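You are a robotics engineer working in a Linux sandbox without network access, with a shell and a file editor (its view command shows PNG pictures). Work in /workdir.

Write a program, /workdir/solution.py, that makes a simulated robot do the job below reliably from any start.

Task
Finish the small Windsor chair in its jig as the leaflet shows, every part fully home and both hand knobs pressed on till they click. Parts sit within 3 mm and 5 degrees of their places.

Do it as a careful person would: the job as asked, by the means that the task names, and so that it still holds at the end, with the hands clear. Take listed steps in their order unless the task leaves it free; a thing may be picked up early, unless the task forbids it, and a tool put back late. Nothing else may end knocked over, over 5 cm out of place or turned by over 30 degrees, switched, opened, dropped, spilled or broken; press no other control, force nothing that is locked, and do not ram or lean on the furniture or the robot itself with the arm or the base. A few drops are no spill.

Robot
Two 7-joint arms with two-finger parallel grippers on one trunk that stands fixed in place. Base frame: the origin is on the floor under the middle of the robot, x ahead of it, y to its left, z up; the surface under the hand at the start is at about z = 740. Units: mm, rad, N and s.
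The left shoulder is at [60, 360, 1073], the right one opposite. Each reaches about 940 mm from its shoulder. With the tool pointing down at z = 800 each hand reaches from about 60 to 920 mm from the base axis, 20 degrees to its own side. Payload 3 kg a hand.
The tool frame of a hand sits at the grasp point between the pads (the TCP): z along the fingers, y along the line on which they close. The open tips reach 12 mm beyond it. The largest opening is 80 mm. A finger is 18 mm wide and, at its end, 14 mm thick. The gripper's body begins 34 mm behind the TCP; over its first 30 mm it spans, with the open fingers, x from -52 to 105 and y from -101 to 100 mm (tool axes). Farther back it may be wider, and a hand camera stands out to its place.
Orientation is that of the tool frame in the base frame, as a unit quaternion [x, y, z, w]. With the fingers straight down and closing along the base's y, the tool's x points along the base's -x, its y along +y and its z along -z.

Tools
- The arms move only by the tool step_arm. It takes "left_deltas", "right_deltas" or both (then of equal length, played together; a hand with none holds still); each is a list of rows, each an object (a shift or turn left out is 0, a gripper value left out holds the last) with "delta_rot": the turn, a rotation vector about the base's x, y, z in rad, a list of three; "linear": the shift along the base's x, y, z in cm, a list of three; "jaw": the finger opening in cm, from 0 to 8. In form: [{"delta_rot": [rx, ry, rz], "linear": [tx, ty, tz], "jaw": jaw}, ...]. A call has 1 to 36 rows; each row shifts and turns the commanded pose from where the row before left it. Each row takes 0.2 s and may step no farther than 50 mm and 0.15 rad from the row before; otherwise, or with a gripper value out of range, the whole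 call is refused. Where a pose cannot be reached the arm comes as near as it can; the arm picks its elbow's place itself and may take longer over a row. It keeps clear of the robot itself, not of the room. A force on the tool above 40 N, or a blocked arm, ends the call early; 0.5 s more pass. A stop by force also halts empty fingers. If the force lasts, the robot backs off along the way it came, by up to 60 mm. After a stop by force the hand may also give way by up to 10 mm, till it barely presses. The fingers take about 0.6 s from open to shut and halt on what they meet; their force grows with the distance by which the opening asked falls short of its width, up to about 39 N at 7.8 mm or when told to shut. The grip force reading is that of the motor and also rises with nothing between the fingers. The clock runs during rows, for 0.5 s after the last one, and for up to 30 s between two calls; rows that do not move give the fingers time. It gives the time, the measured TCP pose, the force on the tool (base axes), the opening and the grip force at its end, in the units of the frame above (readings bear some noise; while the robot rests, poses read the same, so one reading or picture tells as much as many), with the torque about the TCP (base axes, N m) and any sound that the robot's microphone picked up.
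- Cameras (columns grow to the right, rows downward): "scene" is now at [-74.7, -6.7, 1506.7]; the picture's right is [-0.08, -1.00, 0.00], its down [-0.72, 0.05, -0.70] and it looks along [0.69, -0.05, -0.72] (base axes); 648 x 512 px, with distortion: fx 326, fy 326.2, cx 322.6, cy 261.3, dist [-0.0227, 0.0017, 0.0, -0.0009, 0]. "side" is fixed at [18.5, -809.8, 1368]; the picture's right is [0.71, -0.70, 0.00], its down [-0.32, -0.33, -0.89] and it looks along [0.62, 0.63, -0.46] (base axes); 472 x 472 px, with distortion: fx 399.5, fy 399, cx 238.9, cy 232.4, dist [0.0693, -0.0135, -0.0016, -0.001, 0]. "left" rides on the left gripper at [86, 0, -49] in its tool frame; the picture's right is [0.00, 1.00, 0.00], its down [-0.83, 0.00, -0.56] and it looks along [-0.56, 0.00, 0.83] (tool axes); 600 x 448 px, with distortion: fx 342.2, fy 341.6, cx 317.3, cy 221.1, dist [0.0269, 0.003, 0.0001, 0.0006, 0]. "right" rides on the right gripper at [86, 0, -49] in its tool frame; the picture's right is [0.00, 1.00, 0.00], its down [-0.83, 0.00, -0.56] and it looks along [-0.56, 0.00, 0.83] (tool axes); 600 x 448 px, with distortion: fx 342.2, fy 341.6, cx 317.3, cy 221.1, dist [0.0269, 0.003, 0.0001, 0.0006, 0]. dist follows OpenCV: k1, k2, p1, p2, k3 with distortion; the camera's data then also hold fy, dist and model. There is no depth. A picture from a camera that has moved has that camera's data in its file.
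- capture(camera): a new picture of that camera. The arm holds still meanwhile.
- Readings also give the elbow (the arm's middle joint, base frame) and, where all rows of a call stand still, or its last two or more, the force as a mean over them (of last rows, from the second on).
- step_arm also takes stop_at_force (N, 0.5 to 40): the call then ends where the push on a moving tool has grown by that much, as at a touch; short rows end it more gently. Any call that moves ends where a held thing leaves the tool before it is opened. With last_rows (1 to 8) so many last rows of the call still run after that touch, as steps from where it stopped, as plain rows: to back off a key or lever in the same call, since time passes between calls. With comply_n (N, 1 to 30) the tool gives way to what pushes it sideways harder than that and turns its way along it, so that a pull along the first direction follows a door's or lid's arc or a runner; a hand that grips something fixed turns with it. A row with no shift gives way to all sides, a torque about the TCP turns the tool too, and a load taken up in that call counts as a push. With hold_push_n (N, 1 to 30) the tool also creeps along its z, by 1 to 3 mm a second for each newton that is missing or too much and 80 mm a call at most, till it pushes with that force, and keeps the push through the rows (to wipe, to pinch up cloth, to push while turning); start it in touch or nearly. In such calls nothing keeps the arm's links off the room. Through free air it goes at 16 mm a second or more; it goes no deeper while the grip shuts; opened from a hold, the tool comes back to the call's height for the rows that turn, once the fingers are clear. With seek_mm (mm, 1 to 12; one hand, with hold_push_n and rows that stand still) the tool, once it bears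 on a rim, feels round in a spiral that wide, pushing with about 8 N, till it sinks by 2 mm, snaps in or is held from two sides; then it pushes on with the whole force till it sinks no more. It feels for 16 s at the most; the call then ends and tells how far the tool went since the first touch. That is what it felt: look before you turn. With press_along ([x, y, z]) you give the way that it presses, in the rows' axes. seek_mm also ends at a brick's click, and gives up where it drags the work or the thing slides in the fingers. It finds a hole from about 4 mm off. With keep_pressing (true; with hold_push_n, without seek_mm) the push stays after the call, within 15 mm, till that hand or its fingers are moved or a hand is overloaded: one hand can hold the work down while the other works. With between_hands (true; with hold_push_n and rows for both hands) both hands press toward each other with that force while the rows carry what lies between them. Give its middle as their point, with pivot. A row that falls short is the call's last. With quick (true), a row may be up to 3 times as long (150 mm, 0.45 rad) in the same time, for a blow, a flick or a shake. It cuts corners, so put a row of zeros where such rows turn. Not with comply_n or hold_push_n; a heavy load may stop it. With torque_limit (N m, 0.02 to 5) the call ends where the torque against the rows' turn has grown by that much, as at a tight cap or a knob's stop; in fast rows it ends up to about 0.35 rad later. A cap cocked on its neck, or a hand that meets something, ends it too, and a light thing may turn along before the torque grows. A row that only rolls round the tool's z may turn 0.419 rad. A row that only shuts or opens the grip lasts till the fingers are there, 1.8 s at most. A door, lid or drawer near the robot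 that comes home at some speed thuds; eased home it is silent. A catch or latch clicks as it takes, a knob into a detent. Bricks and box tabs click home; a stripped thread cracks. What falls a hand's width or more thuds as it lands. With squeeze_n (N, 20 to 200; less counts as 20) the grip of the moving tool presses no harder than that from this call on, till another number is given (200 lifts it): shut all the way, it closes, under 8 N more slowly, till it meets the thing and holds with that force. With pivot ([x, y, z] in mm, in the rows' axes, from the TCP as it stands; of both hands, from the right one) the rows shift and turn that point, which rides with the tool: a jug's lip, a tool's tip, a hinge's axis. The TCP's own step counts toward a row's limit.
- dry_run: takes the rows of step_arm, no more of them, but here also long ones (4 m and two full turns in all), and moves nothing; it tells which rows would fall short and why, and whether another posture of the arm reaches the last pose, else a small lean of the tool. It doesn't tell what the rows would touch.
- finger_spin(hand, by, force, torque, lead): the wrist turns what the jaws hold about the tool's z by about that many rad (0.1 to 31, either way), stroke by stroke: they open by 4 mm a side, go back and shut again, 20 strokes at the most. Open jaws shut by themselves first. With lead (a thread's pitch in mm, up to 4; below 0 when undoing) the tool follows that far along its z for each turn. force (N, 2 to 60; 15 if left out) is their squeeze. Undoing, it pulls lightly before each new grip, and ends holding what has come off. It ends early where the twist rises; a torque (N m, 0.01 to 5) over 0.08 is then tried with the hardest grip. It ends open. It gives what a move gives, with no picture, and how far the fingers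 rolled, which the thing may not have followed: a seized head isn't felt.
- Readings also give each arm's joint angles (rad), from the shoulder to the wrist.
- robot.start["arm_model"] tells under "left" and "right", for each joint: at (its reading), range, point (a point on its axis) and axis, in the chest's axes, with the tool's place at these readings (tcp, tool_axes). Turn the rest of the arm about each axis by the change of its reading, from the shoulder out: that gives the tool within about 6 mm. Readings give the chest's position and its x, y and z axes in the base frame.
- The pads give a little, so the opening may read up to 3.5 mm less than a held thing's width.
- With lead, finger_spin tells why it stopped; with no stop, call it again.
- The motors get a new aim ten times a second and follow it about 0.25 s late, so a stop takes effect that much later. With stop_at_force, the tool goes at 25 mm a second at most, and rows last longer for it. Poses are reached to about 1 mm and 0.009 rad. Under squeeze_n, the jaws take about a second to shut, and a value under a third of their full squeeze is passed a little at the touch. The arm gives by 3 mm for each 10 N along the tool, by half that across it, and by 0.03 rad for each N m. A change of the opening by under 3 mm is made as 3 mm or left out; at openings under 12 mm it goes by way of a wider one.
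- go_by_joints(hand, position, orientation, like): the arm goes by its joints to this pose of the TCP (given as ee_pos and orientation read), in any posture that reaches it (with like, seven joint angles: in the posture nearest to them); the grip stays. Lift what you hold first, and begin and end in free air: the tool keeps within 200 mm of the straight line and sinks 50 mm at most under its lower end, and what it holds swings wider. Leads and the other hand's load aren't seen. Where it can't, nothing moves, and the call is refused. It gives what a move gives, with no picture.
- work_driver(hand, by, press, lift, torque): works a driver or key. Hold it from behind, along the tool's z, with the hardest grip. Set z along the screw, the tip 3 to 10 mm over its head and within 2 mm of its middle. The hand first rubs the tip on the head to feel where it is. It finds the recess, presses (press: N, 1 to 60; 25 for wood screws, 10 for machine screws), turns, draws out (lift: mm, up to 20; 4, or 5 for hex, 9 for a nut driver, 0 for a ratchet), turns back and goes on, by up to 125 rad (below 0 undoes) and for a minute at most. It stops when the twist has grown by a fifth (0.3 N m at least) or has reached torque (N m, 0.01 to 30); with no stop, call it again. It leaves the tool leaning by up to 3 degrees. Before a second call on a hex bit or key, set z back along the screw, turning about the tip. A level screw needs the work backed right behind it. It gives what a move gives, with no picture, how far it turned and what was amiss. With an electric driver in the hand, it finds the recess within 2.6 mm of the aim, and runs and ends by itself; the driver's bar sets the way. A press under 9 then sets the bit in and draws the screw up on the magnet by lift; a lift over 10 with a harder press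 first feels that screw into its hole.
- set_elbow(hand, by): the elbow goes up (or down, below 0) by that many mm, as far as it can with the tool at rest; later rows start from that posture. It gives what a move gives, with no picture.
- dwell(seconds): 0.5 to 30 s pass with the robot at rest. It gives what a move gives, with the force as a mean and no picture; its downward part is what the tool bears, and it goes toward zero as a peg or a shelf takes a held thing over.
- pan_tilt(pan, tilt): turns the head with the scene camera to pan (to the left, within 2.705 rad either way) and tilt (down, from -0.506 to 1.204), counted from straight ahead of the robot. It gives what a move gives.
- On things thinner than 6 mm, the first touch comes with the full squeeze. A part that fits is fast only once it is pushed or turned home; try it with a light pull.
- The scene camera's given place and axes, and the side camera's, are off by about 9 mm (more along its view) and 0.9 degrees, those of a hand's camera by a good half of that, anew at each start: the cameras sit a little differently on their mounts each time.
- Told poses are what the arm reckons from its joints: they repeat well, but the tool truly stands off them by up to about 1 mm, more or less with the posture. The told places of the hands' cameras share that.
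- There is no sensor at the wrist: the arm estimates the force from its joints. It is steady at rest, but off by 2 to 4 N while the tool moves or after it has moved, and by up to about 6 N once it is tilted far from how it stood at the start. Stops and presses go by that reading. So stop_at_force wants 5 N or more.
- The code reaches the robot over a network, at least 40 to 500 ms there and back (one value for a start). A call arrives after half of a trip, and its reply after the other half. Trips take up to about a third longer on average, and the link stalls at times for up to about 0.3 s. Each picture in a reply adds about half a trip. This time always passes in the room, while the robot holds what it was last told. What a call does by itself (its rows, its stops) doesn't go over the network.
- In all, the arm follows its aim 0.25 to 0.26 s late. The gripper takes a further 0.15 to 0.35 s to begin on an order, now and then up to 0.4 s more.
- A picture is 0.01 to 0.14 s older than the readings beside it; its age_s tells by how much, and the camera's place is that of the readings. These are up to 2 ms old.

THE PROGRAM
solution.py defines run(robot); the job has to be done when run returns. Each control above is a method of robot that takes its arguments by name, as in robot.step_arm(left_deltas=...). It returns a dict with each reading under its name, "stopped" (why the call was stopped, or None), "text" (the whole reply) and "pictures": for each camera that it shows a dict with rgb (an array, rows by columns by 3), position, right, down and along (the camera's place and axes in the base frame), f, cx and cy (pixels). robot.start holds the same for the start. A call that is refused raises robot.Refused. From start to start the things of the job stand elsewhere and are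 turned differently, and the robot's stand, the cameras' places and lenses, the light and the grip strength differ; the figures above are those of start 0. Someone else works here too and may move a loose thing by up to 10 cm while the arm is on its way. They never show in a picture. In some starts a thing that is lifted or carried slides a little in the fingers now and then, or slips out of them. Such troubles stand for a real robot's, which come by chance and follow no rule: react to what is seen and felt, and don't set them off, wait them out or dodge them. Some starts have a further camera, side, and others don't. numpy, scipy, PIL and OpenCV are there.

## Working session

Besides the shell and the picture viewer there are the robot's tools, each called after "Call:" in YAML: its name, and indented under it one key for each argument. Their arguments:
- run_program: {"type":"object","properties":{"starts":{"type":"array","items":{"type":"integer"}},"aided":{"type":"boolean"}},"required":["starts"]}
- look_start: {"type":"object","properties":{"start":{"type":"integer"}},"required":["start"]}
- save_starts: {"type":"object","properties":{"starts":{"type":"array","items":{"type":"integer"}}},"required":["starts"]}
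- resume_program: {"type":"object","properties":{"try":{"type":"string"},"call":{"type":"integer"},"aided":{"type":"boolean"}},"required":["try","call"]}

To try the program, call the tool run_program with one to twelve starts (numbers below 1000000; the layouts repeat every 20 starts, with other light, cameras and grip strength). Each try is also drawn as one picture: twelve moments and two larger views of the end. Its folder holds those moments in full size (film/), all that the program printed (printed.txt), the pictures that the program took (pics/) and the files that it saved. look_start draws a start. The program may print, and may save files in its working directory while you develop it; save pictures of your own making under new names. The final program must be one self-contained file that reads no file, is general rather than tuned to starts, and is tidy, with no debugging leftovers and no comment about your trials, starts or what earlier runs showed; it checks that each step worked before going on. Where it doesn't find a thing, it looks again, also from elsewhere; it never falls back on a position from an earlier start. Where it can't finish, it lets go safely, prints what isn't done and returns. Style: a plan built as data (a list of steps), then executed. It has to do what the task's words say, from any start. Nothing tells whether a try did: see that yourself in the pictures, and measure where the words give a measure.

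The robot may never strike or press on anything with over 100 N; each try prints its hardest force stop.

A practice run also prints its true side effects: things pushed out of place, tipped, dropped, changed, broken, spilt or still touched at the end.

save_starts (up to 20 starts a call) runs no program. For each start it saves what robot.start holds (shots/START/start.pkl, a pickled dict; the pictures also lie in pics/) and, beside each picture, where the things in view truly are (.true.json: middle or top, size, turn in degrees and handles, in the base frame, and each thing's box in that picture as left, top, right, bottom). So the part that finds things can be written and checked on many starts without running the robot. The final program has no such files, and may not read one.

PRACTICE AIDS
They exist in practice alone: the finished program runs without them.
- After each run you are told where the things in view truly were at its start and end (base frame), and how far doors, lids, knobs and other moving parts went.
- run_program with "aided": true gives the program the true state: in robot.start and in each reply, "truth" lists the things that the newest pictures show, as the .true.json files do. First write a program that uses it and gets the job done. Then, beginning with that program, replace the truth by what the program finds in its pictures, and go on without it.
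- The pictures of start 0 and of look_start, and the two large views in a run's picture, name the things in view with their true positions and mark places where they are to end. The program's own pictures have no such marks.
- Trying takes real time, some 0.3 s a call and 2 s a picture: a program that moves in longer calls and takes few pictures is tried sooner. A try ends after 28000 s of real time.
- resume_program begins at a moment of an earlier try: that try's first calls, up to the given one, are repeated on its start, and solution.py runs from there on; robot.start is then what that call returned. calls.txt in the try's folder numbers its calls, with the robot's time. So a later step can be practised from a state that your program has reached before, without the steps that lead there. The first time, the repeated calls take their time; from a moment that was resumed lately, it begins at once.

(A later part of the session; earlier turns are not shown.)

```bash
cd /workdir && cat src/f_plan.py
```

```text
# ---------------------------------------------------------------- planning

ROOMY = 25.0
AWKWARD = 5.0


@dataclass(eq=False)
class Thing:
    """Something on the bench. Parts have a kind, and a holder and a slot in it while they belong in the rack or the block."""
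    shape: Shape
    pose: Pose
    kind: Kind = None
    holder: object = None
    slot: Pose = None
    home: bool = False
    measured: bool = False
    lost: bool = False
    fallen: bool = False
    upturned: bool = False
    missed_at: np.ndarray = None

    @property
    def points(self):
        return self.pose(self.shape.points)

    def missed_again(self):
        """Notes that the part didn't show in its place; tells whether a search has led back there after such a miss."""
        before, self.missed_at = self.missed_at, self.points.mean(0)
        return before is not None and np.linalg.norm(before - self.missed_at) < 5


@dataclass
class Grasp:
    """How a hand takes a thing and sets it in: the thing's pose at both ends, as turned for this hold."""
    hand: Hand
    thing: Thing
    hold: Hold
    start: Pose
    goal: Pose
    final: bool


def ranked(options, extra):
    """Yields (cost, item) pairs from the best on, with extra(item) added to each cost; infinite ones are left out."""
    heap = [(cost, k, False, item) for k, (cost, item) in enumerate(options) if cost < np.inf]
    heapq.heapify(heap)
    while heap:
        cost, k, complete, item = heapq.heappop(heap)
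        if complete:
            yield cost, item
        elif (cost := cost + extra(item)) < np.inf:
            heapq.heappush(heap, (cost, k, True, item))


def cheapest(options, extra):
    return next(ranked(options, extra), (np.inf, None))


def effort(hand, poses):
    strain = max(hand.strain(pose) for pose in poses)
    return 3 * strain ** 2 + 8 * max(map(hand.failures_near, poses)) if strain < 1 else np.inf


def crowding(gap):
    return (max(0, 20 - gap) / 8) ** 2 if gap > 5 else np.inf


class Room:
    """The space round a hand, given by points on all that it must keep clear of."""

    def __init__(self, hand, things):
        self.hand = hand
        self.points = np.concatenate([pose(shape.points) for shape, pose in things])
        self.tree = cKDTree(self.points)

    def gap(self, pose, opening):
        """How far the hand and forearm stay from everything; the fingers need less room, and next to none below."""
        boxes = hand_boxes(opening)
        middles, halves = boxes.mean(2), np.diff(boxes)[..., 0] / 2
        middles[:4] += 4 * pose.R[2]
        lowest = pose(middles)[:, 2] - halves @ np.abs(pose.R[2])
        q = pose.local(self.points[self.points[:, 2] > lowest.min() - 2 * ROOMY]).astype(np.float32)
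        q = q[(np.abs(q - (28, 0, -140)) < (81 + ROOMY, 104 + ROOMY, 155 + ROOMY)).all(1)]
        outside = np.maximum(np.abs(q[:, None] - middles) - halves, 0)
        gaps = np.minimum(np.sqrt((outside ** 2).sum(2).min(0, initial=1e4)), lowest - BENCH + 3)
        arm = self.tree.query(self.hand.posture_at(pose).centres, distance_upper_bound=130)[0] - FOREARM_BALLS[:, 2]
        return min(2.5 * gaps[:4].min(), gaps[4:].min(), arm.min() - 10)

    def loaded_gap(self, pose, opening):
        gap, load = self.gap(pose, opening), self.hand.load
        if load:
            points = (pose * load.pose)(load.thing.shape.points[::3])
            gap = min(gap, self.tree.query(points, distance_upper_bound=2 * ROOMY)[0].min(), points[:, 2].min() - BENCH)
        return gap

    def blocked(self, eye, targets):
        """The share of the lines of sight that pass close by something."""
        lines = [target + unit(eye - target) * np.arange(25, np.linalg.norm(eye - target), 5)[:, None] for target in targets]
        return np.mean([self.tree.query(line, distance_upper_bound=9)[0].min() < 9 for line in lines])

    def route(self, goal, opening):
        """A short way to the goal that keeps its distance: up, across (perhaps round the front) and down."""
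        hand, here = self.hand, self.hand.pose
        ends = [(end.p, 0.8 * self.loaded_gap(end, opening) - 1) for end in (here, goal)]
        strain = max(1.0, hand.strain(here) + 0.1)

        def fault(way):
            worst = 0
            for pose in hand.through(way, 20)[1:]:
                wanted = min([ROOMY] + [gap + 0.25 * np.linalg.norm((pose.p - end)[:2]) for end, gap in ends])
                gap = self.loaded_gap(pose, opening)
                if gap < min(0.5 * wanted, wanted - 4):
                    return np.inf
                worst = max(worst, 150 * (wanted - gap), 2000 * (hand.strain(pose) - strain))
            return worst

        options = []
        for height in np.arange(min(here.p[2], goal.p[2]), 430, 30):
            first, last = (end.shifted(max(0, height - end.p[2]) * Z) for end in (here, goal))
            across = hand.between(first, last)
            for detour in (0 * X, -80 * X, 80 * hand.sign * Y - 80 * X, 160 * hand.sign * Y - 80 * X):
                way = [first, across[(len(across) - 1) // 2].shifted(detour), last, goal]
                options.append((np.linalg.norm(np.diff([here.p] + [w.p for w in way], axis=0), axis=1).sum(), way))
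        return next((way for _, way in islice(ranked(options, fault), 5) if hand.reaches(*way)), None)

    def vantage(self, targets, azimuth, elevation, distance, aside, sight):
        """A pose from which the hand sees the targets past all that is in sight, as near to the wish as can be."""
        targets = np.reshape(targets, (-1, 3))
        options = [((a / 35) ** 2 + ((e - elevation) / 15) ** 2 + 6 * (d - 1), (azimuth + a, e, d * distance))
                   for a in range(-170, 180, 10) for e in elevation + np.arange(-50, 51, 10) if 12 < e < 92
                   for d in (1, 1.15, 1.3, 1.6, 2)]

        def trouble(option):
            pose = aimed(targets.mean(0), *option, aside)
            cost = effort(self.hand, [pose])
            if cost == np.inf or self.gap(pose, 80) < ROOMY:
                return np.inf
            return cost + 5 * sight.blocked(pose(CAMERA.p), targets)

        option = cheapest(options, trouble)[1]
        if option is None:
            raise Blocked(f"the {self.hand.side} hand finds no place to look from")
        return aimed(targets.mean(0), *option, aside)


def rise(kind, pose, hold):
    """How far a hand must go up from its hold till the fingers are well over the part."""
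    return max(80 if hold.slanted else 40, pose(kind.shape.points)[:, 2].max() - (pose * hold.tool).p[2] + 35)


def best_spin(room, kind, pose, hold, stroke, span):
    """The cost and the pose of a part, turned so that the hand has most room to come down on it with this hold."""
    hand, heights = room.hand, np.arange(0, stroke + rise(kind, pose, hold) + 1, 20)

    def crowded(spun):
        worst, tool, up = 0, spun * hold.tool, hold.way_up(spun)
        for height in heights:
            if worst < np.inf:
                worst = max(worst, crowding(room.gap(tool.shifted(height * up), span + 12)))
        return worst

    options = []
    for spun in (pose * level(0, 0, 0, spin) for spin in kind.spins):
        tool = spun * hold.tool
        if abs(tool.R[2, 1]) < (0.3 if 5 < pose.lean < 25 else 0.15) and tool.R[2, 2] < -0.4:
            twist = wrap(hand.azimuth(tool) - bearing(tool.p - hand.shoulder))
            options.append((effort(hand, [tool, tool.shifted(heights[-1] * Z)]) + (twist / 120) ** 2, spun))
    return cheapest(options, crowded)


class Planner:
    """Chooses among hands, parts and holds; rooms holds a room for each (hand, part) that may be used."""

    def __init__(self, rooms):
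        self.rooms, self.known = rooms, {}

    def placing(self, hand, thing, hold, pose, stroke=0):
        if (hand, hold, pose, stroke) not in self.known:
            self.known[hand, hold, pose, stroke] = best_spin(self.rooms[hand, thing], thing.kind, pose, replace(hold, slanted=False), stroke, hold.width)
        return self.known[hand, hold, pose, stroke]

    def taking(self, hand, thing, hold, pose):
        if (hand, hold, pose) not in self.known:
            room = self.rooms[hand, thing]
            cost, start = best_spin(room, thing.kind, hold.squared(pose), hold, 0, hold.span)
            if start and hold.skew:
                swept = [hold.squared(pose, share)(thing.shape.points) for share in (0.5, 0.75, 1)]
                lifted = [swept[-1] + height * hold.way_up(start) for height in range(30, 200, 15)]
                rubs, snags = ((room.tree.query(points, distance_upper_bound=5)[0] < 4).mean() for points in (swept, lifted))
                cost, start = (np.inf, None) if snags > 0.002 else (cost + min(6, 100 * rubs), start)
            self.known[hand, hold, pose] = cost, start
        return self.known[hand, hold, pose]

    def move(self, goal, final, start=None):
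        """The cost and the best grasp for taking a part to the goal, from where it is or from start."""
        grasps = {}

        def both_ends(option):
            hand, thing, hold = option
            if final and self.placing(hand, thing, hold, goal, thing.kind.stroke)[1] is None:
                return np.inf
            taking, taken = self.taking(hand, thing, hold, start or thing.pose)
            if taken is None:
                return np.inf
            placing, placed = self.placing(hand, thing, hold, goal, thing.kind.stroke * final)
            grasps[option] = Grasp(hand, thing, hold, taken, placed, final)
            return placing + taking

        options = [(hold.cost * (1 if final else 0.5) + np.linalg.norm(thing.pose.p - goal.p) / 1000
                    + 0.5 * (hand.sign * thing.pose.p[1] < 0), (hand, thing, hold)) for hand, thing in self.rooms
                   for hold in thing.kind.holds + (thing.kind.rescues if thing.pose.lies and not final else [])]
        cost, option = cheapest(options, both_ends)
        return cost, grasps.get(option)

    def relay(self, thing, spots, home):
        """The cost and the best grasp for moving a part to a spot from where it is then taken home, or else toward one."""
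        def onward(spot):
            return self.move(home, True, spot)[0]

        def best(ahead):
            ways = ((max(AWKWARD, cost + ahead(spot) + there), grasp) for cost, spot in spots if ahead(spot) < np.inf
                    for there, grasp in [self.move(spot, False)] if grasp)
            return min(islice(ways, 30), key=lambda way: way[0], default=None)

        spots = [(cost, spot) for cost, spot in spots if not spot.near(thing.pose, 40)]
        handy = any(onward(spot) < np.inf for _, spot in spots if abs(spot.R[2] @ thing.pose.R[2]) > 0.7)
        return best(onward) or handy and best(lambda spot: 4 * AWKWARD) or (np.inf, None)
```

```bash
cd /workdir && cat src/h_job.py
```

```text
# ---------------------------------------------------------------- the job

TRIES = 14
FIRMEST = 28
MEETING = (500, 0, 1200)
DOWN = {"press_along": [0, 0, -1]}
# How far a part may have slid down between the fingers, in ranges that are tried one by one.
SLIDES = [(0, -1, 1), range(2, 7), range(7, 12), range(12, 18), range(18, 26), range(-2, -8, -1)]
# By how many degrees it may have tipped between them; the more so if it was picked up where it fell.
TIPS, WIDE_TIPS = either_way(0.7, 1.5, 2.5, 4, 6, 8), either_way(*np.arange(1, 30, 1.25))


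@dataclass
class Step:
    name: str
    kind: Kind
    home: Pose


def steps(kind, places, height):
    return [Step(kind.name + f" {k + 1} of {len(places)}" * (len(places) > 1), kind, Pose(place + height * Z))
            for k, place in enumerate(places)]


PLAN = (steps(WEDGE, LEG_ENDS, -12) + steps(LONG, LONG_HOLES, -18) + steps(SHORT, SHORT_HOLES, -18)
        + steps(POST, POST_HOLES, -18) + steps(RAIL, [0 * Z], 56) + steps(KNOB, POST_HOLES, 68)
        + steps(CREST, [0 * Z], 145))


def in_fingers(kind, tool, expected, views, tips):
    """Where a held part is, given that it may have slid or tipped between the pads, and how well that shows."""
    frame = Pose(tool.p, about(Z, bearing(tool.R[:, 1]) - 90))
    inside = frame.inverse() * expected
    freedom = (2, 1.5, 1.5, 0.02, 0.02, 1e-5 if kind.spins is ROUND else 0.03)
    deepest = expected(kind.shape.points)[:, 2].max() - tool.p[2] + 12
    starts = [likeliest(kind.shape, [
        (0.002 * ahead ** 2 + min(0.07, 0.008 * abs(tip)), frame * Pose((ahead, 0, -drop), about(Y, tip)) * inside)
        for drop, ahead, tip in product(drops, either_way(1, 2, 3, 4), tips)], views) for drops in SLIDES if drops[0] < deepest]
    found = [fit(shape, start, views, freedom, reach, frame) for start in starts + [expected]
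             for shape, reach in ((kind.shape.plain, 4), (kind.shape.plain, 8), (kind.shape, 8))]
    return max(found, key=lambda f: f[1] - min(0.05, 0.01 * abs(f[0].p[2] - expected.p[2])))


class Joiner(Workshop):
    """Takes the parts one by one and sets them in."""

    backdrop = grasp = None

    # ------------------------------------------------------------ taking a part

    def planner(self, parts):
        return Planner({(hand, thing): Room(hand, self.standing(thing)) for hand in self.hands for thing in parts})

    def best_grasp(self, parts, home):
        """The best grasp on one of the parts: straight to the chair, or first to a handier spot on the bench."""
        planner, first = self.planner(parts), parts[0]
        cost, grasp = planner.move(first.pose, False) if first.upturned else planner.move(home, True)
        if cost > AWKWARD and not (first.holder or first.upturned):
            cost, grasp = min((cost, grasp), self.planner([first]).relay(first, self.free_spots(first), home), key=lambda f: f[0])
        if grasp: grasp.cost = cost  #D
        return grasp

    def in_the_way(self, thing):
        """The fewest loose parts that must be moved for a hand to get at this one."""
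        others = [t for t in self.things if t.kind and not (t.home or t.lost or t is thing)]
        options = []
        for hand in self.hands:
            emptied = Planner({(hand, thing): Room(hand, self.standing(thing, *others))})
            alone = {t: Planner({(hand, thing): Room(hand, [(t.shape, t.pose)])}) for t in others}
            for hold in thing.kind.rescues if thing.pose.lies else thing.kind.holds:
                if (cost := emptied.taking(hand, thing, hold, thing.pose)[0]) < np.inf:
                    parts = [t for t in others if alone[t].taking(hand, thing, hold, thing.pose)[0] == np.inf]
                    options += [(cost + hold.cost + 10 * len(parts), parts)] * bool(parts)
        return min(options, key=lambda option: option[0], default=(0, []))[1]

    def clearing(self, thing, depth=2):
        """A grasp that sets aside a part which is in the way of this one."""
        parts = self.in_the_way(thing) if depth else []
        note("in the way", [(t.kind.name, t.pose.p) for t in parts])  #D
        for part in parts:
            home = next(step.home for step in PLAN if step.kind is part.kind)
            if grasp := self.planner([part]).relay(part, self.free_spots(part, thing), home)[1]:
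                grasp.cost = 0.0  #D
                return grasp
        return next(filter(None, (self.clearing(part, depth - 1) for part in parts)), None)

    def plan(self, step):
        """The grasp for a step. A fallen part comes first; if it can't go to this place, it waits for a later one."""
        loose = self.loose(step.kind)
        for parts in [[thing] for thing in loose if thing.fallen] + [[thing for thing in loose if not thing.fallen]]:
            if parts and (grasp := self.best_grasp(parts, step.home)):
                return grasp
        for thing in loose:
            if grasp := self.clearing(thing):
                return grasp
        raise Hopeless(f"neither hand can take the {step.kind.name} to its place")

    def choose(self, step):
        """Picks the part and the grasp for a step, once that part has been seen from close by."""
        for thing in self.loose(step.kind):
            if thing.lost:
                self.refind(thing)
            if thing.fallen and not thing.measured:
                self.measure(self.nearest_hand(thing), thing)
        while True:
            grasp = self.plan(step)
            self.make_way(grasp.hand)
            if grasp.thing.measured:
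                return grasp
            self.measure(grasp.hand, grasp.thing)

    def measure(self, hand, thing):
        self.inspect(hand, [t for t in self.things if t.holder is thing.holder] if thing.holder else [thing])
        if not thing.measured:
            raise (Fallen if thing.missed_again() else Lost)(thing, MOVED)

    def still_there(self, grasp):
        """Looks at the part under the fingers; gives how far it stands from where it was measured, or None if it is gone."""
        view, thing = self.look(grasp.hand), grasp.thing
        seen, share = fit(thing.shape, thing.pose, self.bare([view], thing), (3, 3, 1, 0.003, 0.003, 0.01), 8)
        point = thing.pose.local(grasp.start(grasp.hold.tool.p))
        off = seen(point) - thing.pose(point)
        note("before grip", share, off, view.tag)  #D
        if share > 0.45 and np.linalg.norm(np.cross(off, unit(seen(point) - view.pose.p))) < 4.5:
            return off
        return 0 * off if thing.missed_again() else None

    def come_down(self, grasp, tool):
        """Brings the open fingers down round the part and shuts them; tells what went wrong, if anything."""
        hand, thing, hold = grasp.hand, grasp.thing, grasp.hold
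        over = tool.p + (grasp.start(thing.shape.points)[:, 2].max() - tool.p[2] + 18) * hold.way_up(grasp.start)
        if hand.feel(over - hand.pose.p, 0):
            return "can't be got at"
        hand.settle(over, within=0.6)
        if hand.feel(tool.p - hand.pose.p, 60) and hand.pose.p[2] > tool.p[2] + 3:
            return "can't be got between the fingers"
        if not (thing.holder or thing.fallen) and self.still_there(grasp) is None:
            return MOVED
        hand.grip(0)
        st(hand, "gripped")  #D
        if not hold.fits(hand.opening):
            hand.grip(hold.span + 14)
            return "wasn't gripped"

    def take(self, grasp):
        hand, thing, hold = grasp.hand, grasp.thing, grasp.hold
        up, height = hold.way_up(grasp.start), rise(thing.kind, grasp.start, hold)
        above = (grasp.start * hold.tool).shifted(height * up)
        self.travel(hand, above, jaw=hold.span + 14)
        self.backdrop = self.look(self.other(hand)) if self.post_watcher(grasp) else None
        off = self.still_there(grasp)
        if off is None:
            raise Lost(thing)
        across = hand.pose.R[:, 1]
        grasp.start, thing.pose = (pose.shifted(across * (off @ across)) for pose in (grasp.start, thing.pose))
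        tool = grasp.start * hold.tool
        self.clear_way(hand, tool)
        if mishap := self.come_down(grasp, tool):
            hand.shift((above.p[2] - hand.pose.p[2]) * up, 20)
            hand.failures += [tool] * thing.fallen
            raise Lost(thing, mishap) if thing.holder or mishap == MOVED else Fallen(thing, mishap)
        pose = hand.pose.inverse() * grasp.start
        hand.load = Load(thing, pose.shifted(-Y * pose(hold.tool.p)[1]), hand.opening)
        hand.clicked = False
        hand.shift((height if hold.slanted else 40) * up, 10)
        st(hand, "lifted")  #D

    def clear_way(self, hand, goal):
        """Makes sure that the arm can go straight to a goal close by."""
        if not hand.reaches(goal):
            self.park(self.other(hand), insist=False)
            if not hand.reaches(goal):
                hand.failures.append(goal)
                raise Blocked(f"the {hand.side} hand can't reach down there")

    # ------------------------------------------------------------ watching it

    def post_watcher(self, grasp):
        """Puts the other hand where it sees the part, over its place, from the side; tells whether it got there."""
        hand, watcher, kind = grasp.hand, self.other(grasp.hand), grasp.thing.kind
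        hover = grasp.goal.shifted((kind.stroke + kind.hover) * Z)
        tool = grasp.goal * grasp.hold.tool
        working = [shape for pose in (tool.shifted(height * Z) for height in np.linspace(0, kind.stroke + 70, 3))
                   for shape in [(hand_shape(45), pose)] + hand.posture_at(pose).balls]
        points = hover(kind.shape.points)
        targets = [points.mean(0) + share * np.ptp(points[:, 2]) * Z for share in (-0.45, -0.2, 0.1)]
        sight = Room(watcher, self.standing(grasp.thing) + [(hand_shape(round(grasp.hold.width)), hover * grasp.hold.tool)])
        facing = bearing(points.mean(0) - watcher.shoulder) - 45 * watcher.sign
        azimuth = min((hand.azimuth(tool) + aside for aside in (90, -90)), key=lambda a: abs(wrap(a - facing)))
        try:
            self.visit(watcher, (targets, azimuth, 22, 290, 0), sight, working, insist=False)
        except Blocked:
            return False
        return True

    def watcher_posted(self, hand):
        return self.backdrop and self.other(hand).pose.near(self.backdrop.hand, 1)

    def anchor(self, view, hidden_by):
        """Sets a view's camera right by the leg ends, where it shows them."""
        seat, share = fit(DISCS, Pose(), [view.behind(hidden_by, 4).behind([(t.shape, t.pose) for t in self.things if t.home])],
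                          (1, 1, 0.01, 1e-5, 1e-5, 1e-5), 3, Pose(0 * Z, view.pose.R))
        note("  anchor", share, seat.p, view.tag)  #D
        if share > 0.6 and np.linalg.norm(seat.p) < 2.5:
            view.pose = seat.inverse() * view.pose

    def watch(self, hand, thing):
        """Pictures of a thing on or over the chair from both hands, and of what has changed for the watching one."""
        views = [self.look(h) for h in (hand, self.other(hand))]
        for view in views:
            self.anchor(view, [(thing.shape, hand.pose * hand.load.pose if hand.load else thing.pose)])
        views = self.bare(views, thing)
        return views + [views[1].less(self.backdrop)] if self.watcher_posted(hand) else views

    def line_up(self, hand, hover):
        """Measures how the held part sits in the fingers and brings it exactly over its place."""
        thing = hand.load.thing
        for _ in range(4):
            views, expected = self.watch(hand, thing), hand.pose * hand.load.pose
            pose, share = in_fingers(thing.kind, hand.pose, expected, views, WIDE_TIPS if thing.fallen else TIPS)
            case("hand", thing, hand, expected, views, self.backdrop, pose)  #D
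            note("in hand", share, ps(pose), "moved", expected.to(pose) * (1, 1, 1, 57, 57, 57), [round(support(thing.shape, pose, [v]), 2) for v in views])  #D
            if share < 0.45:
                raise Trouble(f"the {thing.kind.name} can't be made out in the fingers")
            hand.load.pose = hand.pose.inverse() * pose
            if thing.kind.spins is ROUND:
                hover = Pose(hover.p, swing(pose.R[:, 2], Z) @ pose.R)
            off = pose.to(hover)
            if np.linalg.norm(off[3:]) > 0.008:
                hand.go(hover * hand.load.pose.inverse(), pace=15)
            hand.settle(hover.p, hand.load.pose.p)
            if np.linalg.norm(off[:2]) < 3 and abs(off[2]) < 5 and np.linalg.norm(off[3:]) < 0.04:
                return

    # ------------------------------------------------------------ setting it in

    def press_in(self, hand, goal, feel):
        """Lowers the held part into its place and pushes it home; tells whether it went in."""
        kind = hand.load.thing.kind

        def proud():
            return (hand.pose * hand.load.pose).p[2] - goal.p[2]

        def push(force, **options):
            rows = 6 if options else min(36, 6 + int(max(0, proud()) / 2.5))
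            hand.play([{}] * rows, hold_push_n=force, **DOWN, **options)
            note("pushed", force, options, proud(), hand.force, hand.opening)  #D

        way = proud() + 2
        self.clear_way(hand, hand.pose.shifted(-way * Z))
        hand.shift(-way * Z, way / 25, stop_at_force=8)
        note("lowered", proud(), hand.force)  #D
        if proud() > kind.entered:
            push(10)
        if proud() > kind.entered and feel:
            push(kind.push, seek_mm=4)
        if proud() > kind.entered and not hand.clicked:
            return False
        push(kind.push)
        if proud() > 2.5 and not hand.clicked:
            push(FIRMEST)
        return proud() > -4 or hand.clicked

    def let_go(self, grasp, pose, up=Z):
        hand, thing = grasp.hand, grasp.thing
        hand.load, thing.pose = None, pose
        hand.grip(grasp.hold.width + 9)
        hand.shift(rise(thing.kind, pose, grasp.hold) * up, 20)

    def put(self, grasp):
        hand, kind = grasp.hand, grasp.thing.kind
        hover = grasp.goal.shifted((kind.stroke + kind.hover) * Z)
        self.travel(hand, hover * hand.load.pose.inverse())
        for attempt, aside in enumerate([0] + either_way(1.2, 2.4)):
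            if not self.watcher_posted(hand):
                self.post_watcher(grasp)
            self.line_up(hand, hover.shifted(aside * heading(hand.azimuth(hand.pose))))
            if self.press_in(hand, grasp.goal, attempt > 0 and kind in (LONG, SHORT, POST)):
                return
            hand.shift((hover.p[2] - (hand.pose * hand.load.pose).p[2]) * Z, 10)
        raise Trouble(f"the {kind.name} won't go in")

    def press_with_tips(self, grasp):
        """Presses a knob down with the shut fingers."""
        hand = grasp.hand
        above, tip = hand.pose.p, np.array([9 * np.clip(-4 * hand.pose.R[2, 0], -1, 1), 0, 12])
        hand.grip(0)
        hand.settle(grasp.goal.p + 26 * Z, tip)
        hand.feel(-10 * Z)
        for force in (18, FIRMEST):
            if not hand.clicked:
                hand.play([{}] * 8, hold_push_n=force, **DOWN)
                note("poked", force, hand.pose(tip), hand.force)  #D
        hand.shift(above - hand.pose.p, 20)
        hand.grip(grasp.hold.width + 10)

    def press_in_grip(self, grasp, proud):
        """Grips a part that stands proud again and pushes it on."""
        hand = grasp.hand
        tool = (grasp.goal * grasp.hold.tool).shifted(proud * Z)
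        hand.feel((tool.p[2] - hand.pose.p[2]) * Z, 60)
        hand.grip(0)
        hand.load = Load(grasp.thing, grasp.hold.tool.inverse(), hand.opening)
        hand.play([{}] * 24, hold_push_n=FIRMEST, **DOWN)
        self.let_go(grasp, grasp.goal)

    def see_home(self, grasp):
        """Checks in pictures that the part is home, and that a knob has clicked; presses it on if not."""
        hand, thing, kind = grasp.hand, grasp.thing, grasp.thing.kind
        for _ in range(4):
            views = self.watch(hand, thing)
            guess = likeliest(kind.shape, [(0.02 * (h > 1), grasp.goal.shifted((x, y, h))) for h, x, y
                                           in product(range(kind.stroke), either_way(1), either_way(1))], views)
            pose, share = fit(kind.shape.plain, guess, views, (1.5, 1.5, 1.5, 0.01, 0.01, 0.01), 4)
            proud = pose.p[2] - grasp.goal.p[2]
            case("set", thing, hand, grasp.goal, views, self.backdrop, pose)  #D
            note("set", share, ps(pose), "off", pose.p - grasp.goal.p, [round(support(thing.shape, pose, [v]), 2) for v in views])  #D
            if share < 0.4:
                raise Fallen(thing, "isn't in its place")
            if hand.clicked if kind is KNOB else proud < 2:
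                thing.home = True
                return
            if kind is KNOB:
                self.press_with_tips(grasp)
            else:
                self.press_in_grip(grasp, proud)
        raise Trouble(f"the {kind.name} won't go fully home")

    def set_in(self, grasp):
        """Puts the held part in its place and sees it home; one that slips right over its place may be in it, too."""
        thing = grasp.thing
        try:
            self.put(grasp)
        except Fallen:
            if np.linalg.norm((thing.pose.p - grasp.goal.p)[:2]) > 6:
                raise
            note("dropped over its place")  #D
        thing.holder, thing.lost = None, False
        self.let_go(grasp, grasp.goal)
        self.see_home(grasp)

    # ------------------------------------------------------------ setting it aside

    def ease_level(self, hand, level_tool, lever):
        """Lays a rail flat that has swung down in the fingers, pivoting it on its low end."""
        sag = min(1, (hand.pose.p[2] - level_tool.p[2]) / np.linalg.norm(lever))
        way = lever * (1 - np.sqrt(1 - sag ** 2))
        note("ease", sag, lever, way)  #D
        hand.shift(15 * Z)
        hand.shift(way, 20)
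        hand.feel(-20 * Z)
        for step in (-way / 36, 0 * way):
            hand.play([hand.row(np.r_[step, 0, 0, 0])] * 36, hold_push_n=8, **DOWN)
            st(hand, "eased")  #D

    def put_down(self, grasp, goal):
        """Sets the held part down by touch, on the bench or in its holder."""
        hand, thing = grasp.hand, grasp.thing
        tool, ahead = goal * hand.load.pose.inverse(), heading(hand.azimuth(goal * grasp.hold.tool))
        lever = ahead * max((goal(thing.shape.points) - tool.p) @ ahead, key=abs) * (thing.kind in (RAIL, CREST))
        up = grasp.hold.way_up(goal) if goal is grasp.start else Z
        height = rise(thing.kind, goal, grasp.hold) + np.linalg.norm(lever)
        self.travel(hand, tool.shifted(height * up))
        hand.settle(tool.p + height * up)
        hand.feel(-(height + 2) * up)
        short = hand.pose.p[2] - tool.p[2]
        note("put down", short, hand.force)  #D
        if goal.lean > 45:
            thing.holder, thing.fallen = None, True
        if thing.holder and short > 6:
            hand.play([{}] * 6, hold_push_n=8, seek_mm=4, **DOWN)
        elif lever.any() and short > 12:
            self.ease_level(hand, tool, lever)
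            thing.lost = thing.fallen = True
        self.let_go(grasp, goal, up)
        thing.measured = False

    def pass_over(self, grasp):
        """Passes an upturned part to the other hand, which thus has it the right way up; gives that hand's grasp."""
        giver, taker, thing = grasp.hand, self.other(grasp.hand), grasp.thing
        self.travel(giver, giver.base * Pose(MEETING, hand_axes(-90 * giver.sign, 85)))
        pose = giver.pose * giver.load.pose * Pose(30 * Z, about(X, 180))
        planner, spots = self.planner([thing]), self.free_spots(thing)[:150]
        options = [(cost + hold.cost + effort(taker, [tool]) + 6 * max(0, tool.R[2, 2]) + 3 * tool.R[2, 0], (hold, spot))
                   for hold in thing.kind.holds for tool in [pose * hold.tool] for cost, spot in spots
                   if np.linalg.norm(tool.p - giver.pose.p) > 33]
        option = cheapest(options, lambda option: planner.placing(taker, thing, *option)[0])[1]
        if option is None:
            raise Blocked(f"the {taker.side} hand can't take the {thing.kind.name} over")
        hold, spot = option
        tool = pose * hold.tool
        note("pass", hold.tool.p, tool.p, tool.R, ps(spot))  #D
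        self.travel(taker, tool * Pose(-60 * Z), jaw=hold.width + 20, insist=False)
        taker.feel(tool.p - taker.pose.p, 60)
        taker.grip(0)
        st(taker, "taken over")  #D
        if not hold.fits(taker.opening):
            taker.release(hold.width + 20)
            raise Trouble(f"the {taker.side} hand didn't get hold of the {thing.kind.name}")
        taker.load, thing.upturned = Load(thing, taker.pose.inverse() * pose, taker.opening), False
        self.grasp = Grasp(taker, thing, hold, spot, spot, False)
        giver.release(hold.width + 20)
        self.make_way(taker)
        return self.grasp

    # ------------------------------------------------------------ the steps

    def attempt(self, step):
        """Brings a part home, or at least to where it is better taken; tells whether it is home."""
        grasp = self.grasp = self.choose(step)
        tool = grasp.hold.tool  #D
        note("==", step.name, grasp.hand.side, "cost", grasp.cost, "tilt", round(angle_between(tool.R[:, 2], -Z)), tool.p, "az",  #D
             round(grasp.hand.azimuth(grasp.start * tool)), round(grasp.hand.azimuth(grasp.goal * tool)), "" if grasp.final else "RELAY " + ps(grasp.goal))  #D
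        self.take(grasp)
        if grasp.final:
            self.set_in(grasp)
        else:
            if grasp.thing.upturned:
                grasp = self.pass_over(grasp)
            self.put_down(grasp, grasp.goal)
        return grasp.final

    def put_back(self):
        """Returns what a hand still holds to where it came from."""
        if self.grasp and self.grasp.hand.load:
            self.put_down(self.grasp, self.grasp.start)

    def do(self, step):
        """Carries out one step, beginning it anew when something goes wrong."""
        for hand in self.hands:
            hand.failures.clear()
        for _ in range(TRIES):
            try:
                self.put_back()
                if self.attempt(step):
                    return
            except Trouble as trouble:
                print(f"{step.name}: {trouble}")
                note("RETRY", step.name, trouble)  #D
                save_state(self, "retry")  #D
        raise Hopeless(f"{step.name} failed {TRIES} times")

    def let_down(self):
        """Lowers what is still held till it rests on something, and lets go."""
        for hand in self.hands:
            if hand.load:
                hand.feel((BENCH - hand.pose.p[2]) * Z, np.inf)
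                hand.release(hand.load.width + 14)

    def withdraw(self):
        """Puts down what is still held and takes both hands clear."""
        parking = [partial(self.park, hand) for hand in sorted(self.hands, key=lambda hand: hand is not self.worker)]
        for action in [self.put_back, self.let_down] + parking:
            try:
                action()
            except Trouble as trouble:
                print(f"While withdrawing: {trouble}")
```

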